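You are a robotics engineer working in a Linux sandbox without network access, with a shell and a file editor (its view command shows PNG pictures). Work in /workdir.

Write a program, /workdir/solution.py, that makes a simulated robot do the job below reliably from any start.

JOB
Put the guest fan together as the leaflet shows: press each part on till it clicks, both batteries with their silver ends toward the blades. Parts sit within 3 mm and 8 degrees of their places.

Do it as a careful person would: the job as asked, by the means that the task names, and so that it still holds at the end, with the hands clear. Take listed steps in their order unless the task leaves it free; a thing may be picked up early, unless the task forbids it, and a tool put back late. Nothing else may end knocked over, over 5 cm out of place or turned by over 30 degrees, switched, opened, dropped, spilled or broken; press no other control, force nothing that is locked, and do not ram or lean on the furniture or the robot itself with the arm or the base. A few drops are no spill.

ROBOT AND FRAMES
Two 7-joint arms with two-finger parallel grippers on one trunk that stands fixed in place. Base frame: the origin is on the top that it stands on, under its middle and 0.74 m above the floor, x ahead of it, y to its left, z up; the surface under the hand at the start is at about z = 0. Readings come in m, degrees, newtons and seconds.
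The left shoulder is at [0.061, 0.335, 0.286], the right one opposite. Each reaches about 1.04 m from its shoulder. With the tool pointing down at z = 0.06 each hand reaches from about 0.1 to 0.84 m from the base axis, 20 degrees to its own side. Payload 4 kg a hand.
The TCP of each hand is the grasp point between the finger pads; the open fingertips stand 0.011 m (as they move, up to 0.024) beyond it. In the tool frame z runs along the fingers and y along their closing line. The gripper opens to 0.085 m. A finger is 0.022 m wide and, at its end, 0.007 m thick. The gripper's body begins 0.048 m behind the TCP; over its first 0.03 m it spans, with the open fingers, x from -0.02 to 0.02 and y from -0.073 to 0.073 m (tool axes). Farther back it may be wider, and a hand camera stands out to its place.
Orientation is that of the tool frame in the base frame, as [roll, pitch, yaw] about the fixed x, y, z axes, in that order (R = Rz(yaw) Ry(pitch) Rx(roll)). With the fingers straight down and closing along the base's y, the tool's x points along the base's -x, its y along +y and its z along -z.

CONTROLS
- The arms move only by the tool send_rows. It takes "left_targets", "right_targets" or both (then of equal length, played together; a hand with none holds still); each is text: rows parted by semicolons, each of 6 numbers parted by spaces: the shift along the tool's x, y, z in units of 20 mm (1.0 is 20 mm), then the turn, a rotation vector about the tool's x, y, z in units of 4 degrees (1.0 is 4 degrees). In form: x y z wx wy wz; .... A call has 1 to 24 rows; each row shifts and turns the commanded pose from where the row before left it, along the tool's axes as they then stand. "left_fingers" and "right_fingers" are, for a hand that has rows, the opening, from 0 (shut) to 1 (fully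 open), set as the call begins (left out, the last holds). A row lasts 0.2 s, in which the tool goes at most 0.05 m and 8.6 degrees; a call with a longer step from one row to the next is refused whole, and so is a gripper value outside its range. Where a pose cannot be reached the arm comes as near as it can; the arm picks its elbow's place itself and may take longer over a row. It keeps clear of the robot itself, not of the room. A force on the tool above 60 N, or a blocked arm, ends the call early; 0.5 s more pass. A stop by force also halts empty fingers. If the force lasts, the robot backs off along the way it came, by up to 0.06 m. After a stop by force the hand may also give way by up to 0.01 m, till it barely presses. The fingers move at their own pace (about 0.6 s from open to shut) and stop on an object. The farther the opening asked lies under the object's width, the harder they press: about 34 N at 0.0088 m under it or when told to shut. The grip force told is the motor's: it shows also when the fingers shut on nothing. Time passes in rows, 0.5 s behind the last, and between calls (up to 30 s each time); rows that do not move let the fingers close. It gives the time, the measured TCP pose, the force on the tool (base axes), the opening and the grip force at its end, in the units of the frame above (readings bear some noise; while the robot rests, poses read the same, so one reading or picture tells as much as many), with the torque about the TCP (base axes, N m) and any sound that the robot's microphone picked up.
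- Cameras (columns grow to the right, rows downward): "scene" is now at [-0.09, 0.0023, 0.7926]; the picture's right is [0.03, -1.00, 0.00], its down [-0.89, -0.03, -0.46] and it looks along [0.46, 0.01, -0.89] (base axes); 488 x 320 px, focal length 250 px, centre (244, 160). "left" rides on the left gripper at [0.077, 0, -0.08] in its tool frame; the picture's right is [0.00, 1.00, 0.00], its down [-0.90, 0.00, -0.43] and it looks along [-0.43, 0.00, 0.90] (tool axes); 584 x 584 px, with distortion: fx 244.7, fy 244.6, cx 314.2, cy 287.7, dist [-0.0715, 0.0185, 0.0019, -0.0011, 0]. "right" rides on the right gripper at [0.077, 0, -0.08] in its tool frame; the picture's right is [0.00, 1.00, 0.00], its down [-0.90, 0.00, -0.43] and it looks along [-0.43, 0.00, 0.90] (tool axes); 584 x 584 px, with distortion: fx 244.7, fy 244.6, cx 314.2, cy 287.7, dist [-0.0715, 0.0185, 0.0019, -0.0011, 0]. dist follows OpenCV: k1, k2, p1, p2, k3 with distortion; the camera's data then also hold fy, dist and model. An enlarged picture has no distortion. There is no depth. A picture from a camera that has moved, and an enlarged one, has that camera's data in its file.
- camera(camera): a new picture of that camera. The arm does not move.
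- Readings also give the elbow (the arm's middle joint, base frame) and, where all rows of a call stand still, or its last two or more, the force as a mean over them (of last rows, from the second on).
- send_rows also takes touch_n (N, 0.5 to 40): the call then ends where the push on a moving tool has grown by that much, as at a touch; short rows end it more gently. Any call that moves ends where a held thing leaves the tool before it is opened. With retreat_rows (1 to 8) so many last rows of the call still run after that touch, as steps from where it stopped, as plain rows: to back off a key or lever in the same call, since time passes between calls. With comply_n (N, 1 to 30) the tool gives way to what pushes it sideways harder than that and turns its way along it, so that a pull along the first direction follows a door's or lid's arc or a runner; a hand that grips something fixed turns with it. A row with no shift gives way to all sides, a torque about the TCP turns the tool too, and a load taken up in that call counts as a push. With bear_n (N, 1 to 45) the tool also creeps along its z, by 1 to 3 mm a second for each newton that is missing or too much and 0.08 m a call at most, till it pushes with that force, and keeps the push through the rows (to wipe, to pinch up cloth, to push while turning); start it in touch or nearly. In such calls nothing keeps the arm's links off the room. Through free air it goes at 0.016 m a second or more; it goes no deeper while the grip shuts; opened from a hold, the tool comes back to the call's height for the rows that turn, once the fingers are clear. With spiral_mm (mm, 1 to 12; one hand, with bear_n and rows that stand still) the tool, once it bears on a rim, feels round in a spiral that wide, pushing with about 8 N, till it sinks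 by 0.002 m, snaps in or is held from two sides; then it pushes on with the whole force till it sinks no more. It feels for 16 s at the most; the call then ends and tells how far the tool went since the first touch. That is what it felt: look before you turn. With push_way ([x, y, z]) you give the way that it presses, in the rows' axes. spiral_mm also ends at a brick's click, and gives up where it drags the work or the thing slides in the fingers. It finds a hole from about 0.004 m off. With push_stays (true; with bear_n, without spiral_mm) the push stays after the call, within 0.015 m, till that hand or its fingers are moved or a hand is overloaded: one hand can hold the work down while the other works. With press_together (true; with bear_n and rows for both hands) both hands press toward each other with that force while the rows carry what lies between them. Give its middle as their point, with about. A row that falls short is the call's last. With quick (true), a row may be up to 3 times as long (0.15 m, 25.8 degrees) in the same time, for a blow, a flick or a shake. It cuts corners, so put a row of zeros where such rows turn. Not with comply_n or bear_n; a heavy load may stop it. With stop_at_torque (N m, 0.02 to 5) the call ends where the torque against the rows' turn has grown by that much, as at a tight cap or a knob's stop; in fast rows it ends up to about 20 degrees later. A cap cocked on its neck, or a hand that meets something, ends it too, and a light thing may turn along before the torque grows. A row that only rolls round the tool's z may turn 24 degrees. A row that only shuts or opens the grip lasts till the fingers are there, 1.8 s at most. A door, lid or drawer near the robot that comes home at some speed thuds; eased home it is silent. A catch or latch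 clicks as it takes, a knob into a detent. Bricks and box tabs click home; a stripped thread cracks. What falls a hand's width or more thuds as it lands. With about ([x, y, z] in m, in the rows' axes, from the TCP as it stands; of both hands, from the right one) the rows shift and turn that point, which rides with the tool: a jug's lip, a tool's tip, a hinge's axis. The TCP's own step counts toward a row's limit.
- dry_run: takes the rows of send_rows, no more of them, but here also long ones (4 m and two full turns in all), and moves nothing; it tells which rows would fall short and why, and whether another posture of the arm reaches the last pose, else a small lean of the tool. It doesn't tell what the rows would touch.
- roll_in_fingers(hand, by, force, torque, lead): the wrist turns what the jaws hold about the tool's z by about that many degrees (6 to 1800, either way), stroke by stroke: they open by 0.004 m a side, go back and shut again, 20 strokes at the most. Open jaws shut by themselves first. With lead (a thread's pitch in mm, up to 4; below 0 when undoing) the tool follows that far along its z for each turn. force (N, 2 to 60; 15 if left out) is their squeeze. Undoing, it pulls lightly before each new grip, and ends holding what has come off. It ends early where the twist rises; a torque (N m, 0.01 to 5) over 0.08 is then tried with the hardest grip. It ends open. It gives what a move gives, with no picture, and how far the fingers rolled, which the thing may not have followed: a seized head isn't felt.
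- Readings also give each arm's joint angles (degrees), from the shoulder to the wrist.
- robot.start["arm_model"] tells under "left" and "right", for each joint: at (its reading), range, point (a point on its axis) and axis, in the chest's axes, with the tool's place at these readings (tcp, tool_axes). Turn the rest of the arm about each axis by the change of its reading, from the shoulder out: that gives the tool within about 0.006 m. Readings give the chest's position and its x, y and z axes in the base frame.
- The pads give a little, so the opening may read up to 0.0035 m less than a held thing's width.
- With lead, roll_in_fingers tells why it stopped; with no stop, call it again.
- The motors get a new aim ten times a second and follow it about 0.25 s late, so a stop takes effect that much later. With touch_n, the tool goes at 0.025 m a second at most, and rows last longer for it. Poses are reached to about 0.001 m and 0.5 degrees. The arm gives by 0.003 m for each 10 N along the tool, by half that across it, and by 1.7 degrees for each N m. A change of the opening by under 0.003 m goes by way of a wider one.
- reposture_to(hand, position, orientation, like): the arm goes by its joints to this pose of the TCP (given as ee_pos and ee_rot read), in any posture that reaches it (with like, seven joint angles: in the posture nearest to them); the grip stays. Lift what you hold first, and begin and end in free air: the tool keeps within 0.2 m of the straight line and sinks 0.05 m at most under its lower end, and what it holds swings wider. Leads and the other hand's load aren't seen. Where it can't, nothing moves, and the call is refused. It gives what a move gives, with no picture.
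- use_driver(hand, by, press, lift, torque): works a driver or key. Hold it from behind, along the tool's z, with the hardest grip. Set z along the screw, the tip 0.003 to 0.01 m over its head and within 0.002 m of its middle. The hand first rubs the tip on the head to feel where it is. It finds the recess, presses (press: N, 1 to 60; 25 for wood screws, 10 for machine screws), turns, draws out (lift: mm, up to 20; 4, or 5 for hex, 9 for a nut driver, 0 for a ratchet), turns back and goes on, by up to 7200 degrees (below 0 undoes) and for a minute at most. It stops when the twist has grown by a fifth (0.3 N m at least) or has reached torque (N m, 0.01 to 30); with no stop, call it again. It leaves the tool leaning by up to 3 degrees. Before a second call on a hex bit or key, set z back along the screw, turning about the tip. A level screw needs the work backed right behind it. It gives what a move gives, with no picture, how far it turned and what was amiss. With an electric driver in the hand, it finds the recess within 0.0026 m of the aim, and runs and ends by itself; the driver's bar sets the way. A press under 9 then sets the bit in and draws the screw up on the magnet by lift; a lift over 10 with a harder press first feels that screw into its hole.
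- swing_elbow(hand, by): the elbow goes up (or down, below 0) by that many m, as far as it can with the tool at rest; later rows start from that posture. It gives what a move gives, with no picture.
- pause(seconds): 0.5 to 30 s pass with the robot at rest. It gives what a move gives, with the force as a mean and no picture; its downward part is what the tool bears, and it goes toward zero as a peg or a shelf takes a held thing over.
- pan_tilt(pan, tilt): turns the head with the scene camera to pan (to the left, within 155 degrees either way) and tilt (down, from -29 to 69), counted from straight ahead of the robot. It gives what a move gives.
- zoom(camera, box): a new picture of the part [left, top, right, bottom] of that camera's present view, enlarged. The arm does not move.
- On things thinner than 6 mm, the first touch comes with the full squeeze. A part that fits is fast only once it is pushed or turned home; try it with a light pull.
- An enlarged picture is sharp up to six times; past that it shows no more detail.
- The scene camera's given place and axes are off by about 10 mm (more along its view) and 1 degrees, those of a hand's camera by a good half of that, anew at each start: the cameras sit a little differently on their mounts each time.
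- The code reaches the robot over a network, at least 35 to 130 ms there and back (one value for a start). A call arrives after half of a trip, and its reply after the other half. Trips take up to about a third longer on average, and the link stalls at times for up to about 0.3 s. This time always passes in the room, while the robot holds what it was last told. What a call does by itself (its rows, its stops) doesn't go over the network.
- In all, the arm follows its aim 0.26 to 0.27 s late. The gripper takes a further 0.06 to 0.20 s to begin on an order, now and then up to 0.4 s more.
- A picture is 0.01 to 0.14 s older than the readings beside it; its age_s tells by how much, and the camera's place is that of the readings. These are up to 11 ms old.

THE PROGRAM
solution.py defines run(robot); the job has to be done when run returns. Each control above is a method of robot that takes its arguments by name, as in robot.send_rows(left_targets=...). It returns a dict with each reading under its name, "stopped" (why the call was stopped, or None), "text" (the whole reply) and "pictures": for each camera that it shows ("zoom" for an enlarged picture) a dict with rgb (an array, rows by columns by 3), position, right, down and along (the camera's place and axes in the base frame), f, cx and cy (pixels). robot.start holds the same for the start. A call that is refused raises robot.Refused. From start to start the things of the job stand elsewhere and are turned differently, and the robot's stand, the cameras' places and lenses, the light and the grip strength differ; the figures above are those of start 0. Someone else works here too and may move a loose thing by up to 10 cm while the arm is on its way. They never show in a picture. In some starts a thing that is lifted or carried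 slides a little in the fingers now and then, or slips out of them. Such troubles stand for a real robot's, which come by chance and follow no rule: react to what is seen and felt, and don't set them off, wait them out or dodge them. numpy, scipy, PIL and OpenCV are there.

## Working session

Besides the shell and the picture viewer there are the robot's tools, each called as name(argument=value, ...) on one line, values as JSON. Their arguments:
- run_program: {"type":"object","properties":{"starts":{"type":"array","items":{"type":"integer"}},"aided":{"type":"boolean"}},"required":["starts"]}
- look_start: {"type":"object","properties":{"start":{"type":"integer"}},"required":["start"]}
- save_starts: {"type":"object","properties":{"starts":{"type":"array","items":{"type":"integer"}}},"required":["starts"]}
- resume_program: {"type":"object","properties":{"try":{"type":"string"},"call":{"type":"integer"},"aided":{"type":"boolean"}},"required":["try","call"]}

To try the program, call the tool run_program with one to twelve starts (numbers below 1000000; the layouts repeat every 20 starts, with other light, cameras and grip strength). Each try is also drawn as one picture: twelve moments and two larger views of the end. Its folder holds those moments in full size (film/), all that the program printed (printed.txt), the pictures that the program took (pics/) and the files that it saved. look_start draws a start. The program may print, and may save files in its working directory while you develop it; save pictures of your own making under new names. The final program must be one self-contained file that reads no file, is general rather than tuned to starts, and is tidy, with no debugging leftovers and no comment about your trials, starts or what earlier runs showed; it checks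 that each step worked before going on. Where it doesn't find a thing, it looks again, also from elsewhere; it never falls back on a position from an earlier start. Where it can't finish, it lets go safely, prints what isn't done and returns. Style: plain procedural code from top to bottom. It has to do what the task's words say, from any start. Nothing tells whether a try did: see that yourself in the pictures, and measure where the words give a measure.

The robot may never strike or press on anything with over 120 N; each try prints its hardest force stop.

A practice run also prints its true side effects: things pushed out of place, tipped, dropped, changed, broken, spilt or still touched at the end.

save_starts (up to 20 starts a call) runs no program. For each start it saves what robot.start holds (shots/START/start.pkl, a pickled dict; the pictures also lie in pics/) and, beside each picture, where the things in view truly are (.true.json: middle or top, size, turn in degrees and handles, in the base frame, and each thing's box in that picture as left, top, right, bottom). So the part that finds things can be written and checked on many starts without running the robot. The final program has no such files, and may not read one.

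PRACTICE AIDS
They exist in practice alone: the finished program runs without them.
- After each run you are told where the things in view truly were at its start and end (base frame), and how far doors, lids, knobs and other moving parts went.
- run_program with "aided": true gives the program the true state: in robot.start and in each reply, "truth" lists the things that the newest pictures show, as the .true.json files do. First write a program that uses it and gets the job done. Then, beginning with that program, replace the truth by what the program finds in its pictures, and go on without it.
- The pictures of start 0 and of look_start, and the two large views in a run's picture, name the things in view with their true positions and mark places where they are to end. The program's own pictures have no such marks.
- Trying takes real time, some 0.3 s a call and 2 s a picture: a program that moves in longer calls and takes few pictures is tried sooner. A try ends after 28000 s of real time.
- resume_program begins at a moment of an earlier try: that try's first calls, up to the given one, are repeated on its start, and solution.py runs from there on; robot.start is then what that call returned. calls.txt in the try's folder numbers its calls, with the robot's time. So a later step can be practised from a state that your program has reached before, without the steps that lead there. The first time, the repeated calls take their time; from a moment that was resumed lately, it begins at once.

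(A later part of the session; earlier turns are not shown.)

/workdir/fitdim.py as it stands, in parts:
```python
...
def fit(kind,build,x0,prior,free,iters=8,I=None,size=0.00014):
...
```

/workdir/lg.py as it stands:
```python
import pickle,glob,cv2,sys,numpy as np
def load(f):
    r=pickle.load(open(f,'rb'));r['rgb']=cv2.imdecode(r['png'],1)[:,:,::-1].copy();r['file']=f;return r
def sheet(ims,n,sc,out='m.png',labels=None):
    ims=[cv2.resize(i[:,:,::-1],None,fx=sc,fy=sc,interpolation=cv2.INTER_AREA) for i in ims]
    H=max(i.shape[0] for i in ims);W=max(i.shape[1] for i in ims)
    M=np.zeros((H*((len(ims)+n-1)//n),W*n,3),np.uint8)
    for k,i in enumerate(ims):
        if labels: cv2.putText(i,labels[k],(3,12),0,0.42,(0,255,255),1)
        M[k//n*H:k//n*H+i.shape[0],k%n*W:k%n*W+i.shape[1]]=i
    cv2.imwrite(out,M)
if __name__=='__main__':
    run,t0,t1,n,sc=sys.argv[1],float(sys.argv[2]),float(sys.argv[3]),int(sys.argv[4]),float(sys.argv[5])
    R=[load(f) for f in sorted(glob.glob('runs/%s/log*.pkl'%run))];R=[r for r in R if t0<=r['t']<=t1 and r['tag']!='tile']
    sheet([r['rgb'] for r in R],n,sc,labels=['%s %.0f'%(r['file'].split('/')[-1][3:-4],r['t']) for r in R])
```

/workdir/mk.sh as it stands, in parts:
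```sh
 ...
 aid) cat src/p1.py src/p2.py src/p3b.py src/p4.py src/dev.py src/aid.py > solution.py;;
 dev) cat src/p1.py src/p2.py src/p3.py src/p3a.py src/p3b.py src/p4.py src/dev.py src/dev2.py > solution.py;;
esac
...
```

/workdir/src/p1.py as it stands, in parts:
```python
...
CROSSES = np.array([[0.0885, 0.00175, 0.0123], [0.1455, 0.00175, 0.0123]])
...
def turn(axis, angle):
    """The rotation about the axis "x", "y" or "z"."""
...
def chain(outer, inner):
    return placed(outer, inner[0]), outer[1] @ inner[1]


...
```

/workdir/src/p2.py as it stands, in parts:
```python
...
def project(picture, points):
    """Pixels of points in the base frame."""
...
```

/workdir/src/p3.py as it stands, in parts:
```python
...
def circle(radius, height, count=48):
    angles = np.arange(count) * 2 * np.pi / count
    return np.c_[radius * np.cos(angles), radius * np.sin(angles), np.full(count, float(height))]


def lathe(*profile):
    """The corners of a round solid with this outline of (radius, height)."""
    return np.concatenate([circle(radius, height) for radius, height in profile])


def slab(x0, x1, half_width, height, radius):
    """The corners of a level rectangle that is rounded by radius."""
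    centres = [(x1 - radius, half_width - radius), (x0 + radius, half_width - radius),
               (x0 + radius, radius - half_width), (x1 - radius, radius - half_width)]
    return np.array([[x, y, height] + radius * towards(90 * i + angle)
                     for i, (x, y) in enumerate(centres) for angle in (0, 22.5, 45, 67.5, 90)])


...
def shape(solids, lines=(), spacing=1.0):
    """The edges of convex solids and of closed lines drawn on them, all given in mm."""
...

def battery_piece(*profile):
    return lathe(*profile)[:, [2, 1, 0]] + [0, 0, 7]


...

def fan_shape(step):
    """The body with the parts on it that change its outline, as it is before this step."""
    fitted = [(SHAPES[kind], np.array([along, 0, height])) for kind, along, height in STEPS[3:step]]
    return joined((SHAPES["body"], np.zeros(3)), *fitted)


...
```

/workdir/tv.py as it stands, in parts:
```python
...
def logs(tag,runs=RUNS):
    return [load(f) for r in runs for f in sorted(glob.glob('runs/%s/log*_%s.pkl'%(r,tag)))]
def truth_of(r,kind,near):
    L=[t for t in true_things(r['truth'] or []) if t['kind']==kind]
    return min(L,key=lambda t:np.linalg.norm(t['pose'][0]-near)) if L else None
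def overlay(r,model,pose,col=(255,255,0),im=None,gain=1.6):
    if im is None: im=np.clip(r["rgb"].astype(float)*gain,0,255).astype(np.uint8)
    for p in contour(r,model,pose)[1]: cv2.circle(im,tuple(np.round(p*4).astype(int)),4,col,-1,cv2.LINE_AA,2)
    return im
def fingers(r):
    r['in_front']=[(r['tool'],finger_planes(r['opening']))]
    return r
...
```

View /workdir/m.png

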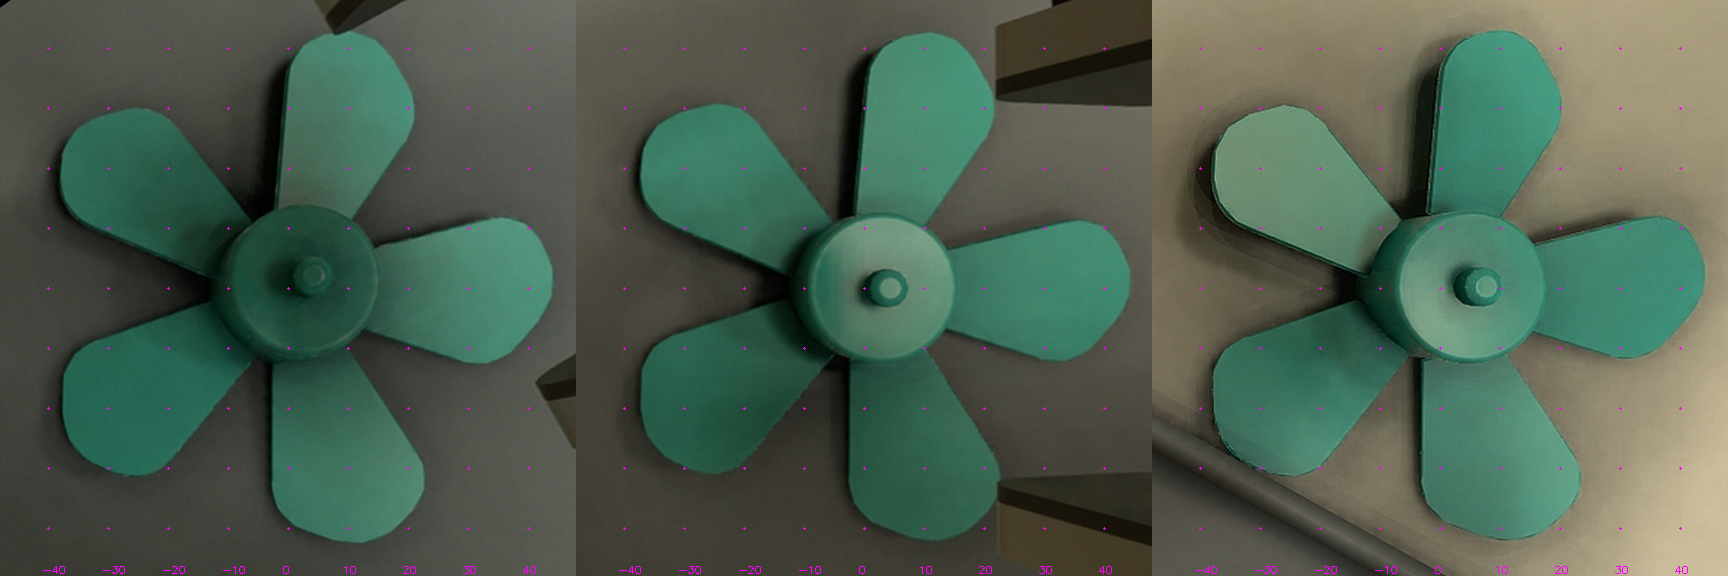

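View /workdir/m2.png

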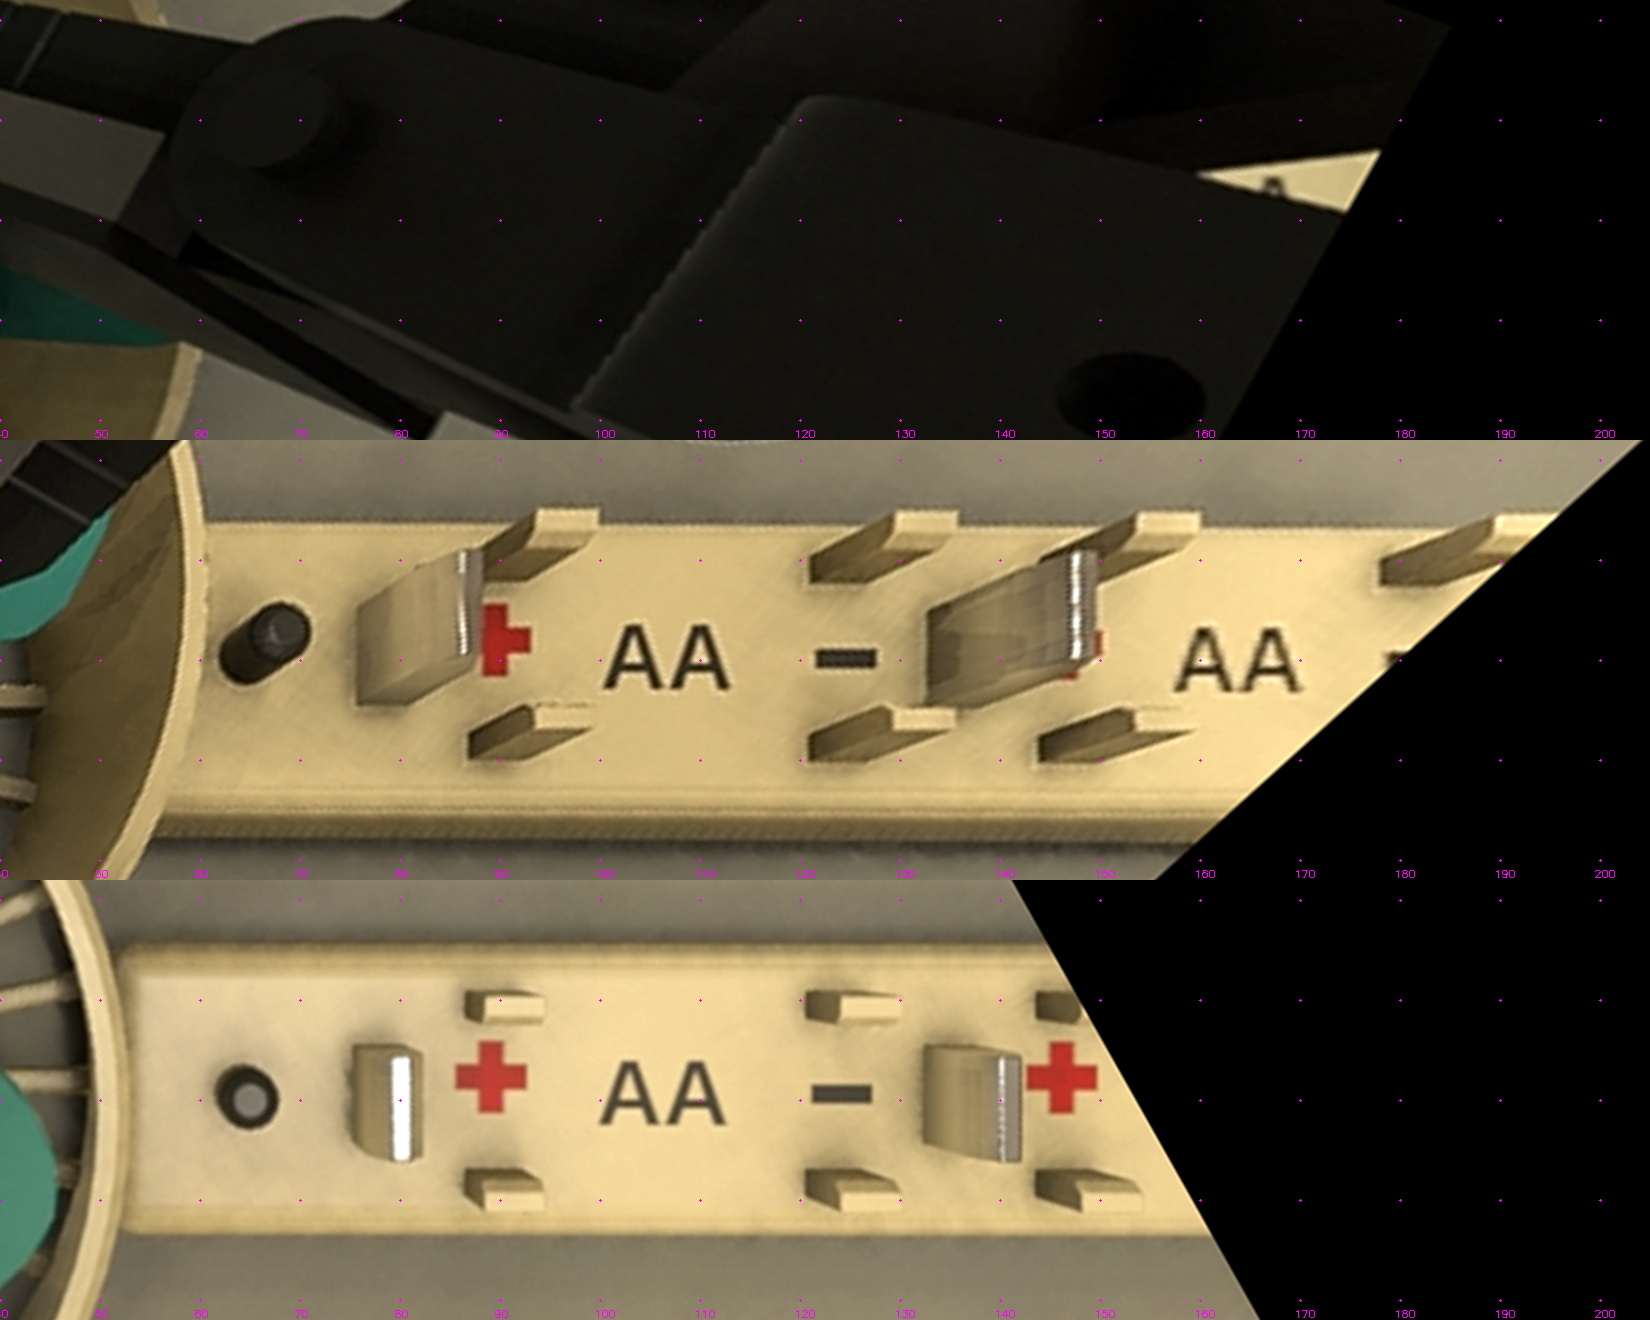

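```bash
cd /workdir; python - <<'E'
s=open('src/p3.py').read()
a=s.index('def battery_piece');b=s.index('def fan_shape')
s=s[:a]+'''def rounded(radius, low, high, fillet):
    """The outline of a cylinder with rounded edges."""
    corner = [(radius - fillet + fillet * np.sin(a), fillet - fillet * np.cos(a)) for a in np.radians([0, 22.5, 45, 67.5, 90])]
    return [(r, low + h) for r, h in corner] + [(r, high - h) for r, h in corner]


def block(x0, x1, y0, y1, z0, z1):
    return np.array([[x, y, z] for x in (x0, x1) for y in (y0, y1) for z in (z0, z1)], float)


def lying(corners):
    """A round solid of a battery's thickness, laid along x."""
    return corners[:, [2, 1, 0]] + [0, 0, 7]


def blade(angle, half=((11, 5.8), (31, 11.5), (35, 11.2), (40, 7.5), (43.5, 3)), z0=4.5, slope=0.25):
    corners = [(x, side * y, z0 + slope * side * y - depth) for x, y in half for side in (1, -1) for depth in (0, 1.2)]
    return np.array(corners) @ turn("z", angle).T


def cross_mark(middle):
    arm = np.array([[3.5, -1.0, 0], [3.5, 1.0, 0], [1.0, 1.0, 0]])
    return np.concatenate([arm @ turn("z", angle).T for angle in (0, 90, 180, 270)]) + middle * 1000


SHAPES = {
    "motor": shape([lathe(*rounded(11.95, 0, 17.9, 1.1)), lathe((1.95, 17.9), (1.95, 28.3), (1, 30))], [circle(11, 18.1)], 0.8),
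    "rotor": shape([lathe((12, 0), (12, 15.8), (11.35, 16.8)), lathe((2.9, 16.8), (2.9, 21), (1.6, 22))]
                   + [blade(angle) for angle in range(0, 360, 72)], spacing=1.5),
    "rotor cap": shape([lathe((10.5, 0), (10.5, 9.05), (8.5, 11.1))]),
    "guard": shape([lathe((56, 0), (56, 13), (53.1, 16.1)), lathe((17.5, 16.1), (17.5, 31.4), (16.8, 32.5))], [circle(49, 16.3)], 2.5),
    "battery": shape([lying(lathe((6.4, -24.5), (7, -24), (7, -10.9))), lying(lathe((7, -10.9), (7, 24.2), (6.5, 24.7)))]),
    "cover": shape([np.r_[slab(-62.1, 62.1, 14.5, 0, 1.5), slab(-62.1, 62.1, 14.5, 17.3, 1.5)]], spacing=1.5),
    "switch cap": shape([lathe((7, 0), (7, 10.1), (4.7, 12.1))], spacing=0.7),
    "body": shape([lathe((52, 0), (52, 25), (51, 26.4)), np.r_[slab(45, 197, 14.5, 0, 4), slab(45, 197, 14.5, 12, 4)],
                   lathe((3, 12), (3, 18.8), (1.8, 20)) + [64, 0, 0]], [circle(48.9, 26.4)] + [cross_mark(c) for c in CROSSES], 2.0),
}


'''+s[b:]
open('src/p3.py','w').write(s)
E
cat > fitbody.py <<'E'
from fitdim import *
def build_rotor(x):
    half=((11,x[0]),(x[1],x[2]),(35,x[3]),(40,x[4]),(x[5],3))
    return shape([lathe((12, 0), (12, x[8]), (11.35, x[9])), lathe((2.9, x[9]), (2.9, 21), (1.6, 22))]+[blade(a,half,x[6],x[7]/10) for a in range(0,360,72)],spacing=1.5)
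x,I=fit('rotor',build_rotor,[5.8,31,11.5,11.2,7.5,43.5,4.5,2.5,15.8,16.8],[1.]*10,[.002,.002,0,0,0,3])
ims=[overlay(I[k][0][1],build_rotor(x),I[k][1]) for k in (1,2)]
def occl(r):
    fingers(r)
    if r.get('held'): r['in_front'].append((chain(r['tool'],r['held']['in_hand']),SHAPES[r['held']['kind']]['planes'] if r['held']['kind']!='rotor' else shape([lathe((44,0),(44,8),(12,17))])['planes']))
    return r
B=[occl(r) for r in logs('body')]
I=[]
for a,b in zip(B,B[1:]):
    ta,t=truth_of(a,'body',np.zeros(3)),truth_of(b,'body',np.zeros(3))
    if a['margin']>.02 and b['margin']<.005 and a['step']==b['step']<3 and t and ta and np.linalg.norm(t['pose'][0]-ta['pose'][0])<.002: I.append([[a,b],t['pose'],t['pose']])
def build(x):
    return shape([lathe((x[0],0),(x[0],x[1]),(x[2],x[3])),
        np.r_[slab(45,x[4]-2,x[5]-2,0,2),slab(45,x[4]-.6,x[5]-.6,.6,3.4),slab(45,x[4],x[5],2,4),slab(45,x[4],x[5],x[6]-2,4),slab(45,x[4]-.6,x[5]-.6,x[6]-.6,3.4),slab(45,x[4]-2,x[5]-2,x[6],2)],
        lathe((x[7],12),(x[7],x[8]),(1.8,x[8]+1.2))+[64,0,0]]+[block(u,u+x[9],-x[10],x[10],12,x[11]) for u in (x[12],x[12]+57,x[12]+114)],
        [circle(x[13],x[3]+.2)]+[cross_mark(c) for c in CROSSES],2.0)
x,I=fit('body',build,[52,25,51,26.4,197,14.5,12,2.7,18.8,2.5,5,24,76,48.9],[1.]*14,[.002,.002,0,0,0,1],I=I,size=.00018)
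ims+=[overlay(I[k][0][j],build(x),I[k][1],gain=1.1) for k,j in((0,0),(3,1),(4,1),(7,1),(10,0),(11,1))]
sheet(ims,4,.85)
E
python fitbody.py
```

```text
rotor 7 [ 5.83 31.4  11.49 11.81  7.91 43.66  5.    2.54 16.17 16.96] agree 0.74
   err [[-0.2, 0.7, 1.0, -0.5, 0.1, 0.4, -0.1], [0.2, 0.2, -0.5, 0.2, -0.1, -0.7, -0.6]] toward cam 0.19
body 20 [ 52.05  24.57  50.92  26.07 196.93  14.71  11.34   2.76  17.39   2.06   5.07  23.42  76.22  48.97] agree 0.85
   err [[0.3, -0.0, 0.6, -0.1, 0.4, 1.0, -0.0, -0.1, 0.2, -0.4, -0.0, -0.4, 0.2, 0.6, 0.3, 0.3, 1.1, -0.2, 0.2, 0.8], [0.3, 0.3, 0.5, -0.4, 0.7, 1.2, -0.3, -0.7, -0.5, 1.2, 0.8, 1.0, -0.3, -0.6, -0.4, 0.3, -1.1, -0.5, -0.4, -0.8]] toward cam 0.20
```

View /workdir/m.png

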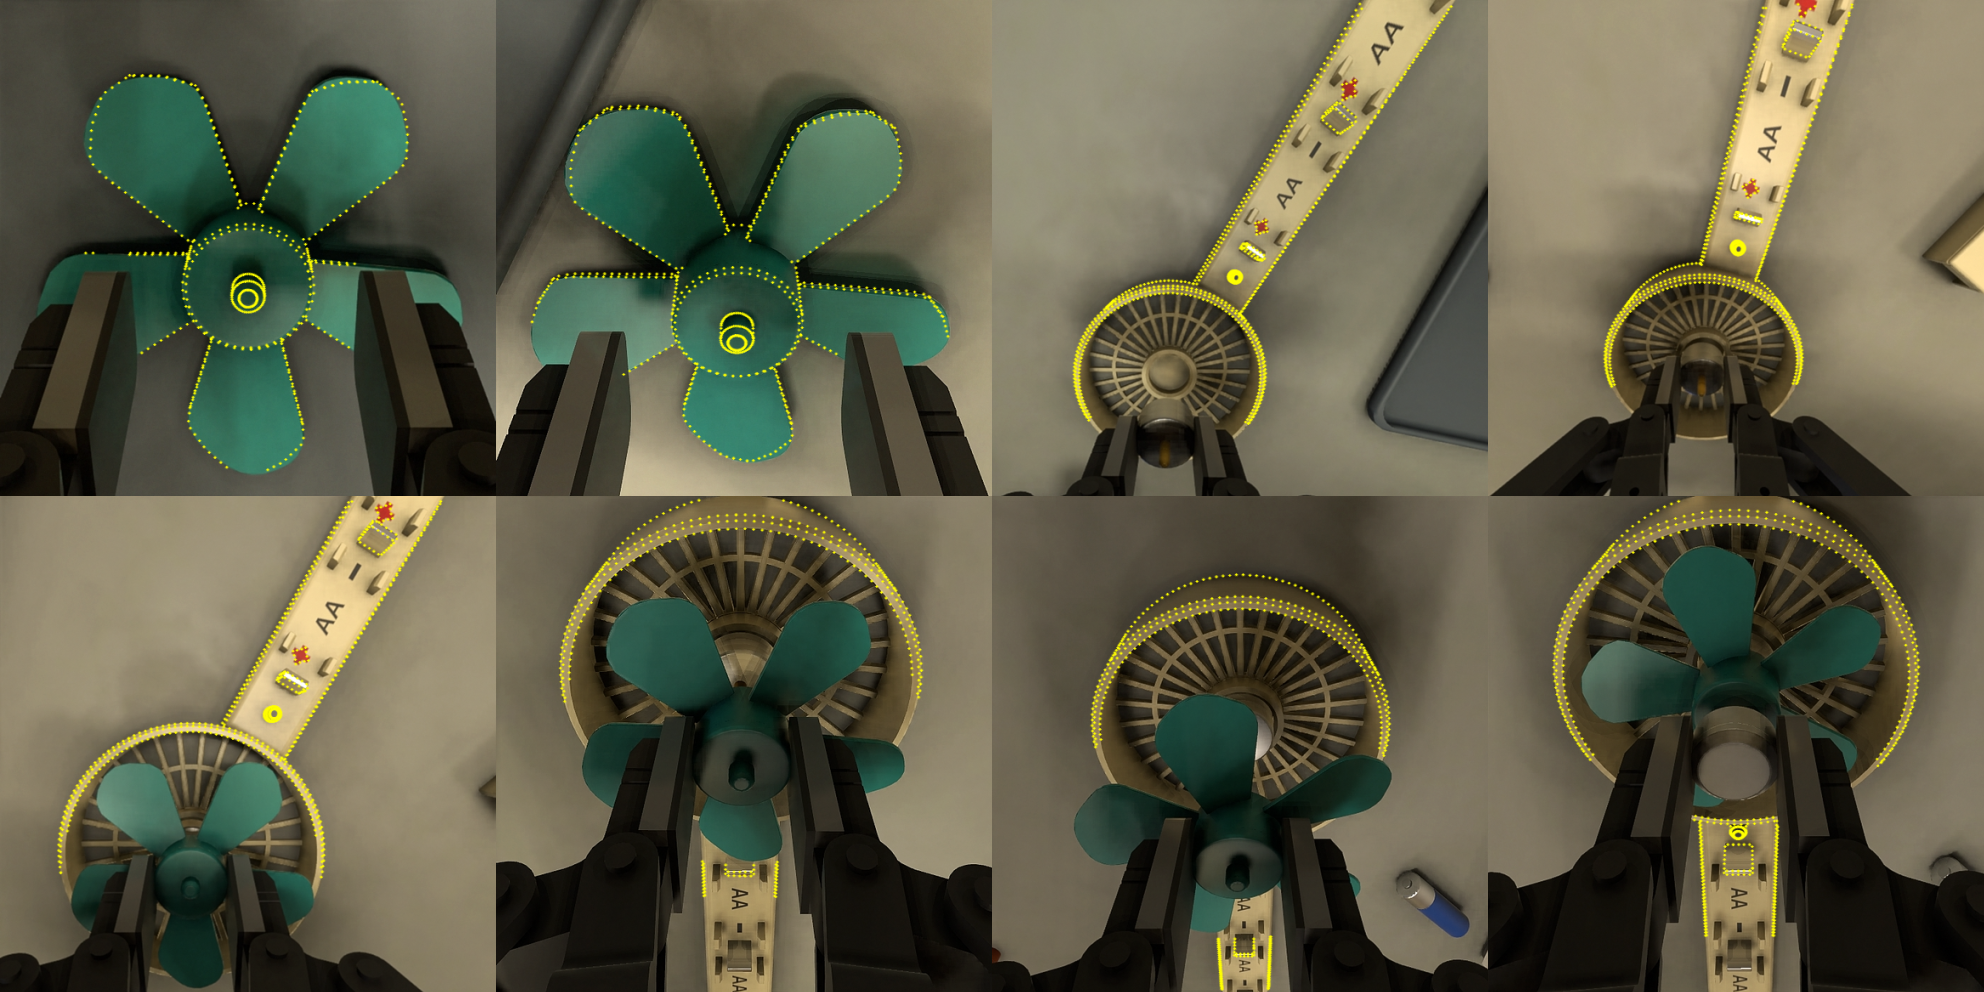

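```bash
cd /workdir; python - <<'E'
s=open('src/p3.py').read()
a=s.index('def blade(');b=s.index('def cross_mark')
s=s[:a]+'''def blade(angle):
    half = [(11, 5.8), (31.4, 11.6), (35.5, 11.5), (40.3, 8), (43.3, 3.5), (44, 0.1)]
    corners = [(x, side * y, 5 + 0.255 * side * y - depth) for x, y in half for side in (1, -1) for depth in (0, 1.2)]
    return np.array(corners) @ turn("z", angle).T


def handle():
    layers = [(2, 0), (0.6, 0.6), (0, 2), (0, 9.7), (0.6, 11.1), (2, 11.7)]
    return np.concatenate([slab(45, 197 - inset, 14.7 - inset, height, 4 - inset) for inset, height in layers])


'''+s[b:]
a=s.index('    "body": shape(');b=s.index('def fan_shape')
s=s[:a]+'''    "body": shape([lathe((52, 0), (52, 24.6), (50.9, 26.1)), handle(), lathe((2.75, 12), (2.75, 17.5), (1.8, 18.7)) + [64, 0, 0]]
                  + [block(x, x + 2.1, -5, 5, 12, 23.5) for x in (76.2, 133.2, 190.2)],
                  [circle(49, 26.3)] + [cross_mark(c) for c in CROSSES], 2.0),
}


'''+s[b:]
s=s.replace("(12, 15.8), (11.35, 16.8)), lathe((2.9, 16.8)","(12, 16.1), (11.35, 16.9)), lathe((2.9, 16.9)")
open('src/p3.py','w').write(s)
E
cat src/x5.py src/x6.py; cat > mos.py <<'E'
from tv import *
def surveys():
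    out=[]
    for run in sorted(glob.glob('runs/02[23]_*'))+['runs/017_start42']:
        cur=None
        for f in sorted(glob.glob(run+'/log*_wide.pkl')+glob.glob(run+'/log*_tile.pkl')):
            r=load(f)
            if r['tag']=='wide': cur=dict(run=run[5:],wide=r,tiles=[],step=r['step']);out.append(cur)
            else: cur['tiles'].append(r)
    return out
def mosaic(tiles,s=0.001,z=0.008):
    X,Y=np.meshgrid(np.arange(0.68,0.02,-s),np.arange(0.64,-0.64,-s),indexing='ij')
    P=np.stack([X,Y,X*0+z],-1).reshape(-1,3);out=np.zeros(X.shape+(3,),np.uint8);best=np.zeros(X.shape)
    for t in tiles:
        px=project(t,P).reshape(X.shape+(2,)).astype(np.float32);h,w=t['rgb'].shape[:2]
        d=np.minimum(np.minimum(px[...,0],w-1-px[...,0]),np.minimum(px[...,1],h-1-px[...,1]))
        m=d>best;best[m]=d[m];out[m]=cv2.remap(t['rgb'],px[...,0],px[...,1],cv2.INTER_LINEAR)[m]
    return out
if __name__=='__main__':
    S=surveys();print([(s['run'],len(s['tiles']),s['step']) for s in S])
    sheet([mosaic(s['tiles']) for s in S if len(s['tiles'])==12][:6],2,.78)
E
python mos.py
```

```text
def run(robot):
    state.update(robot=robot, reading=robot.start, heard=[], parked=dict.fromkeys(HANDS, False), leaflet=None, body=None, things=[], held=None, failed=[], step=7, mounts={})
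    state["aim"] = {hand: measured(hand) for hand in HANDS}
    h=min(HANDS,key=lambda h:measured(h)[0][2]);state['parked'][HANDS[1-HANDS.index(h)]]=True
    r=call('camera',camera=h);T=true_things(r['truth']);b=[t for t in T if t['kind']=='body'][0]['pose']
    print([(t['kind'],(placed(inverse(b),t['pose'][0])*1e3).round(1)) for t in T])
    for name,R,tip,u in [('a',tool_axes(180,31),[-0.011,0,0.0238],0.0625)]:
        tool=chain(b,(np.array([u,0,0.024])-R@tip,R))
        travel(h,raised(tool,0.05),opening=0);move(h,[raised(tool,0.014)],step=0.01);settle(h,raised(tool,0.014))
        for i in range(22):
            follow(h,[raised(state['aim'][h],-0.0012)],rest=1)
            t=chain(inverse(b),measured(h));f=b[1].T@reading(h,'wrist_force')
            if np.linalg.norm(f)>1.8: print(i,(placed(t,tip)*1e3).round(1),f.round(1),reading(h,'gripper_width'),state['heard'])
            if push(h)>18 or state['heard']: break
        call('zoom',camera=h,box=[240,220,390,370])
        move(h,[raised(tool,0.05)],step=0.01)
        if state['heard']: break
    print([(t['kind'],(placed(inverse(b),t['pose'][0])*1e3).round(1)) for t in true_things(call('camera',camera=h)['truth'])])

def run(robot):
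    state.update(robot=robot, reading=robot.start, heard=[], parked=dict.fromkeys(HANDS, False), leaflet=None, body=None, things=[], held=None, failed=[], step=0, mounts={})
    state["aim"] = {hand: measured(hand) for hand in HANDS}
    make_safe()
    call("pan_tilt", pan=0, tilt=62)
    view = call("camera", camera="scene")["pictures"]["scene"]; log("wide", view)
    xs=np.linspace(0.03,0.65,4);ys=np.linspace(-0.62,0.62,5)
    for i in range(3):
        for j in range(4):
            log("tile", enlarge("scene", view, np.array([[x, y, 0.012] for x in (xs[i] - .01, xs[i+1] + .01) for y in (ys[j] - .01, ys[j+1] + .01)])))
[('022_start40', 6, 0), ('022_start40', 6, 5), ('022_start45', 6, 0), ('022_start47', 6, 0), ('022_start47', 6, 2), ('022_start49', 6, 0), ('022_start49', 6, 4), ('022_start49', 6, 4), ('022_start49', 6, 4), ('022_start49', 6, 4), ('022_start49', 6, 4), ('022_start49', 6, 4), ('022_start49', 6, 4), ('022_start51', 6, 0), ('022_start51', 6, 2), ('022_start51', 6, 2), ('022_start51', 6, 2), ('022_start51', 6, 2), ('022_start51', 6, 2), ('022_start51', 6, 2), ('022_start51', 6, 2), ('022_start51', 6, 2), ('022_start51', 6, 2), ('022_start51', 6, 2), ('022_start51', 6, 2), ('022_start51', 6, 2), ('022_start51', 6, 2), ('022_start51', 6, 2), ('022_start52', 6, 0), ('022_start52', 6, 6), ('023_start61', 12, 0), ('023_start63', 12, 0), ('023_start64', 12, 0), ('023_start66', 12, 0), ('023_start68', 12, 0), ('023_start70', 12, 0), ('023_start73', 12, 0), ('023_start74', 12, 0), ('023_start75', 12, 0), ('023_start76', 12, 0), ('023_start77', 12, 0), ('023_start78', 12, 0), ('017_start42', 6, 0), ('017_start42', 6, 7), ('017_start42', 6, 7), ('017_start42', 6, 7), ('017_start42', 6, 7), ('017_start42', 6, 7), ('017_start42', 6, 7), ('017_start42', 6, 7)]
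```

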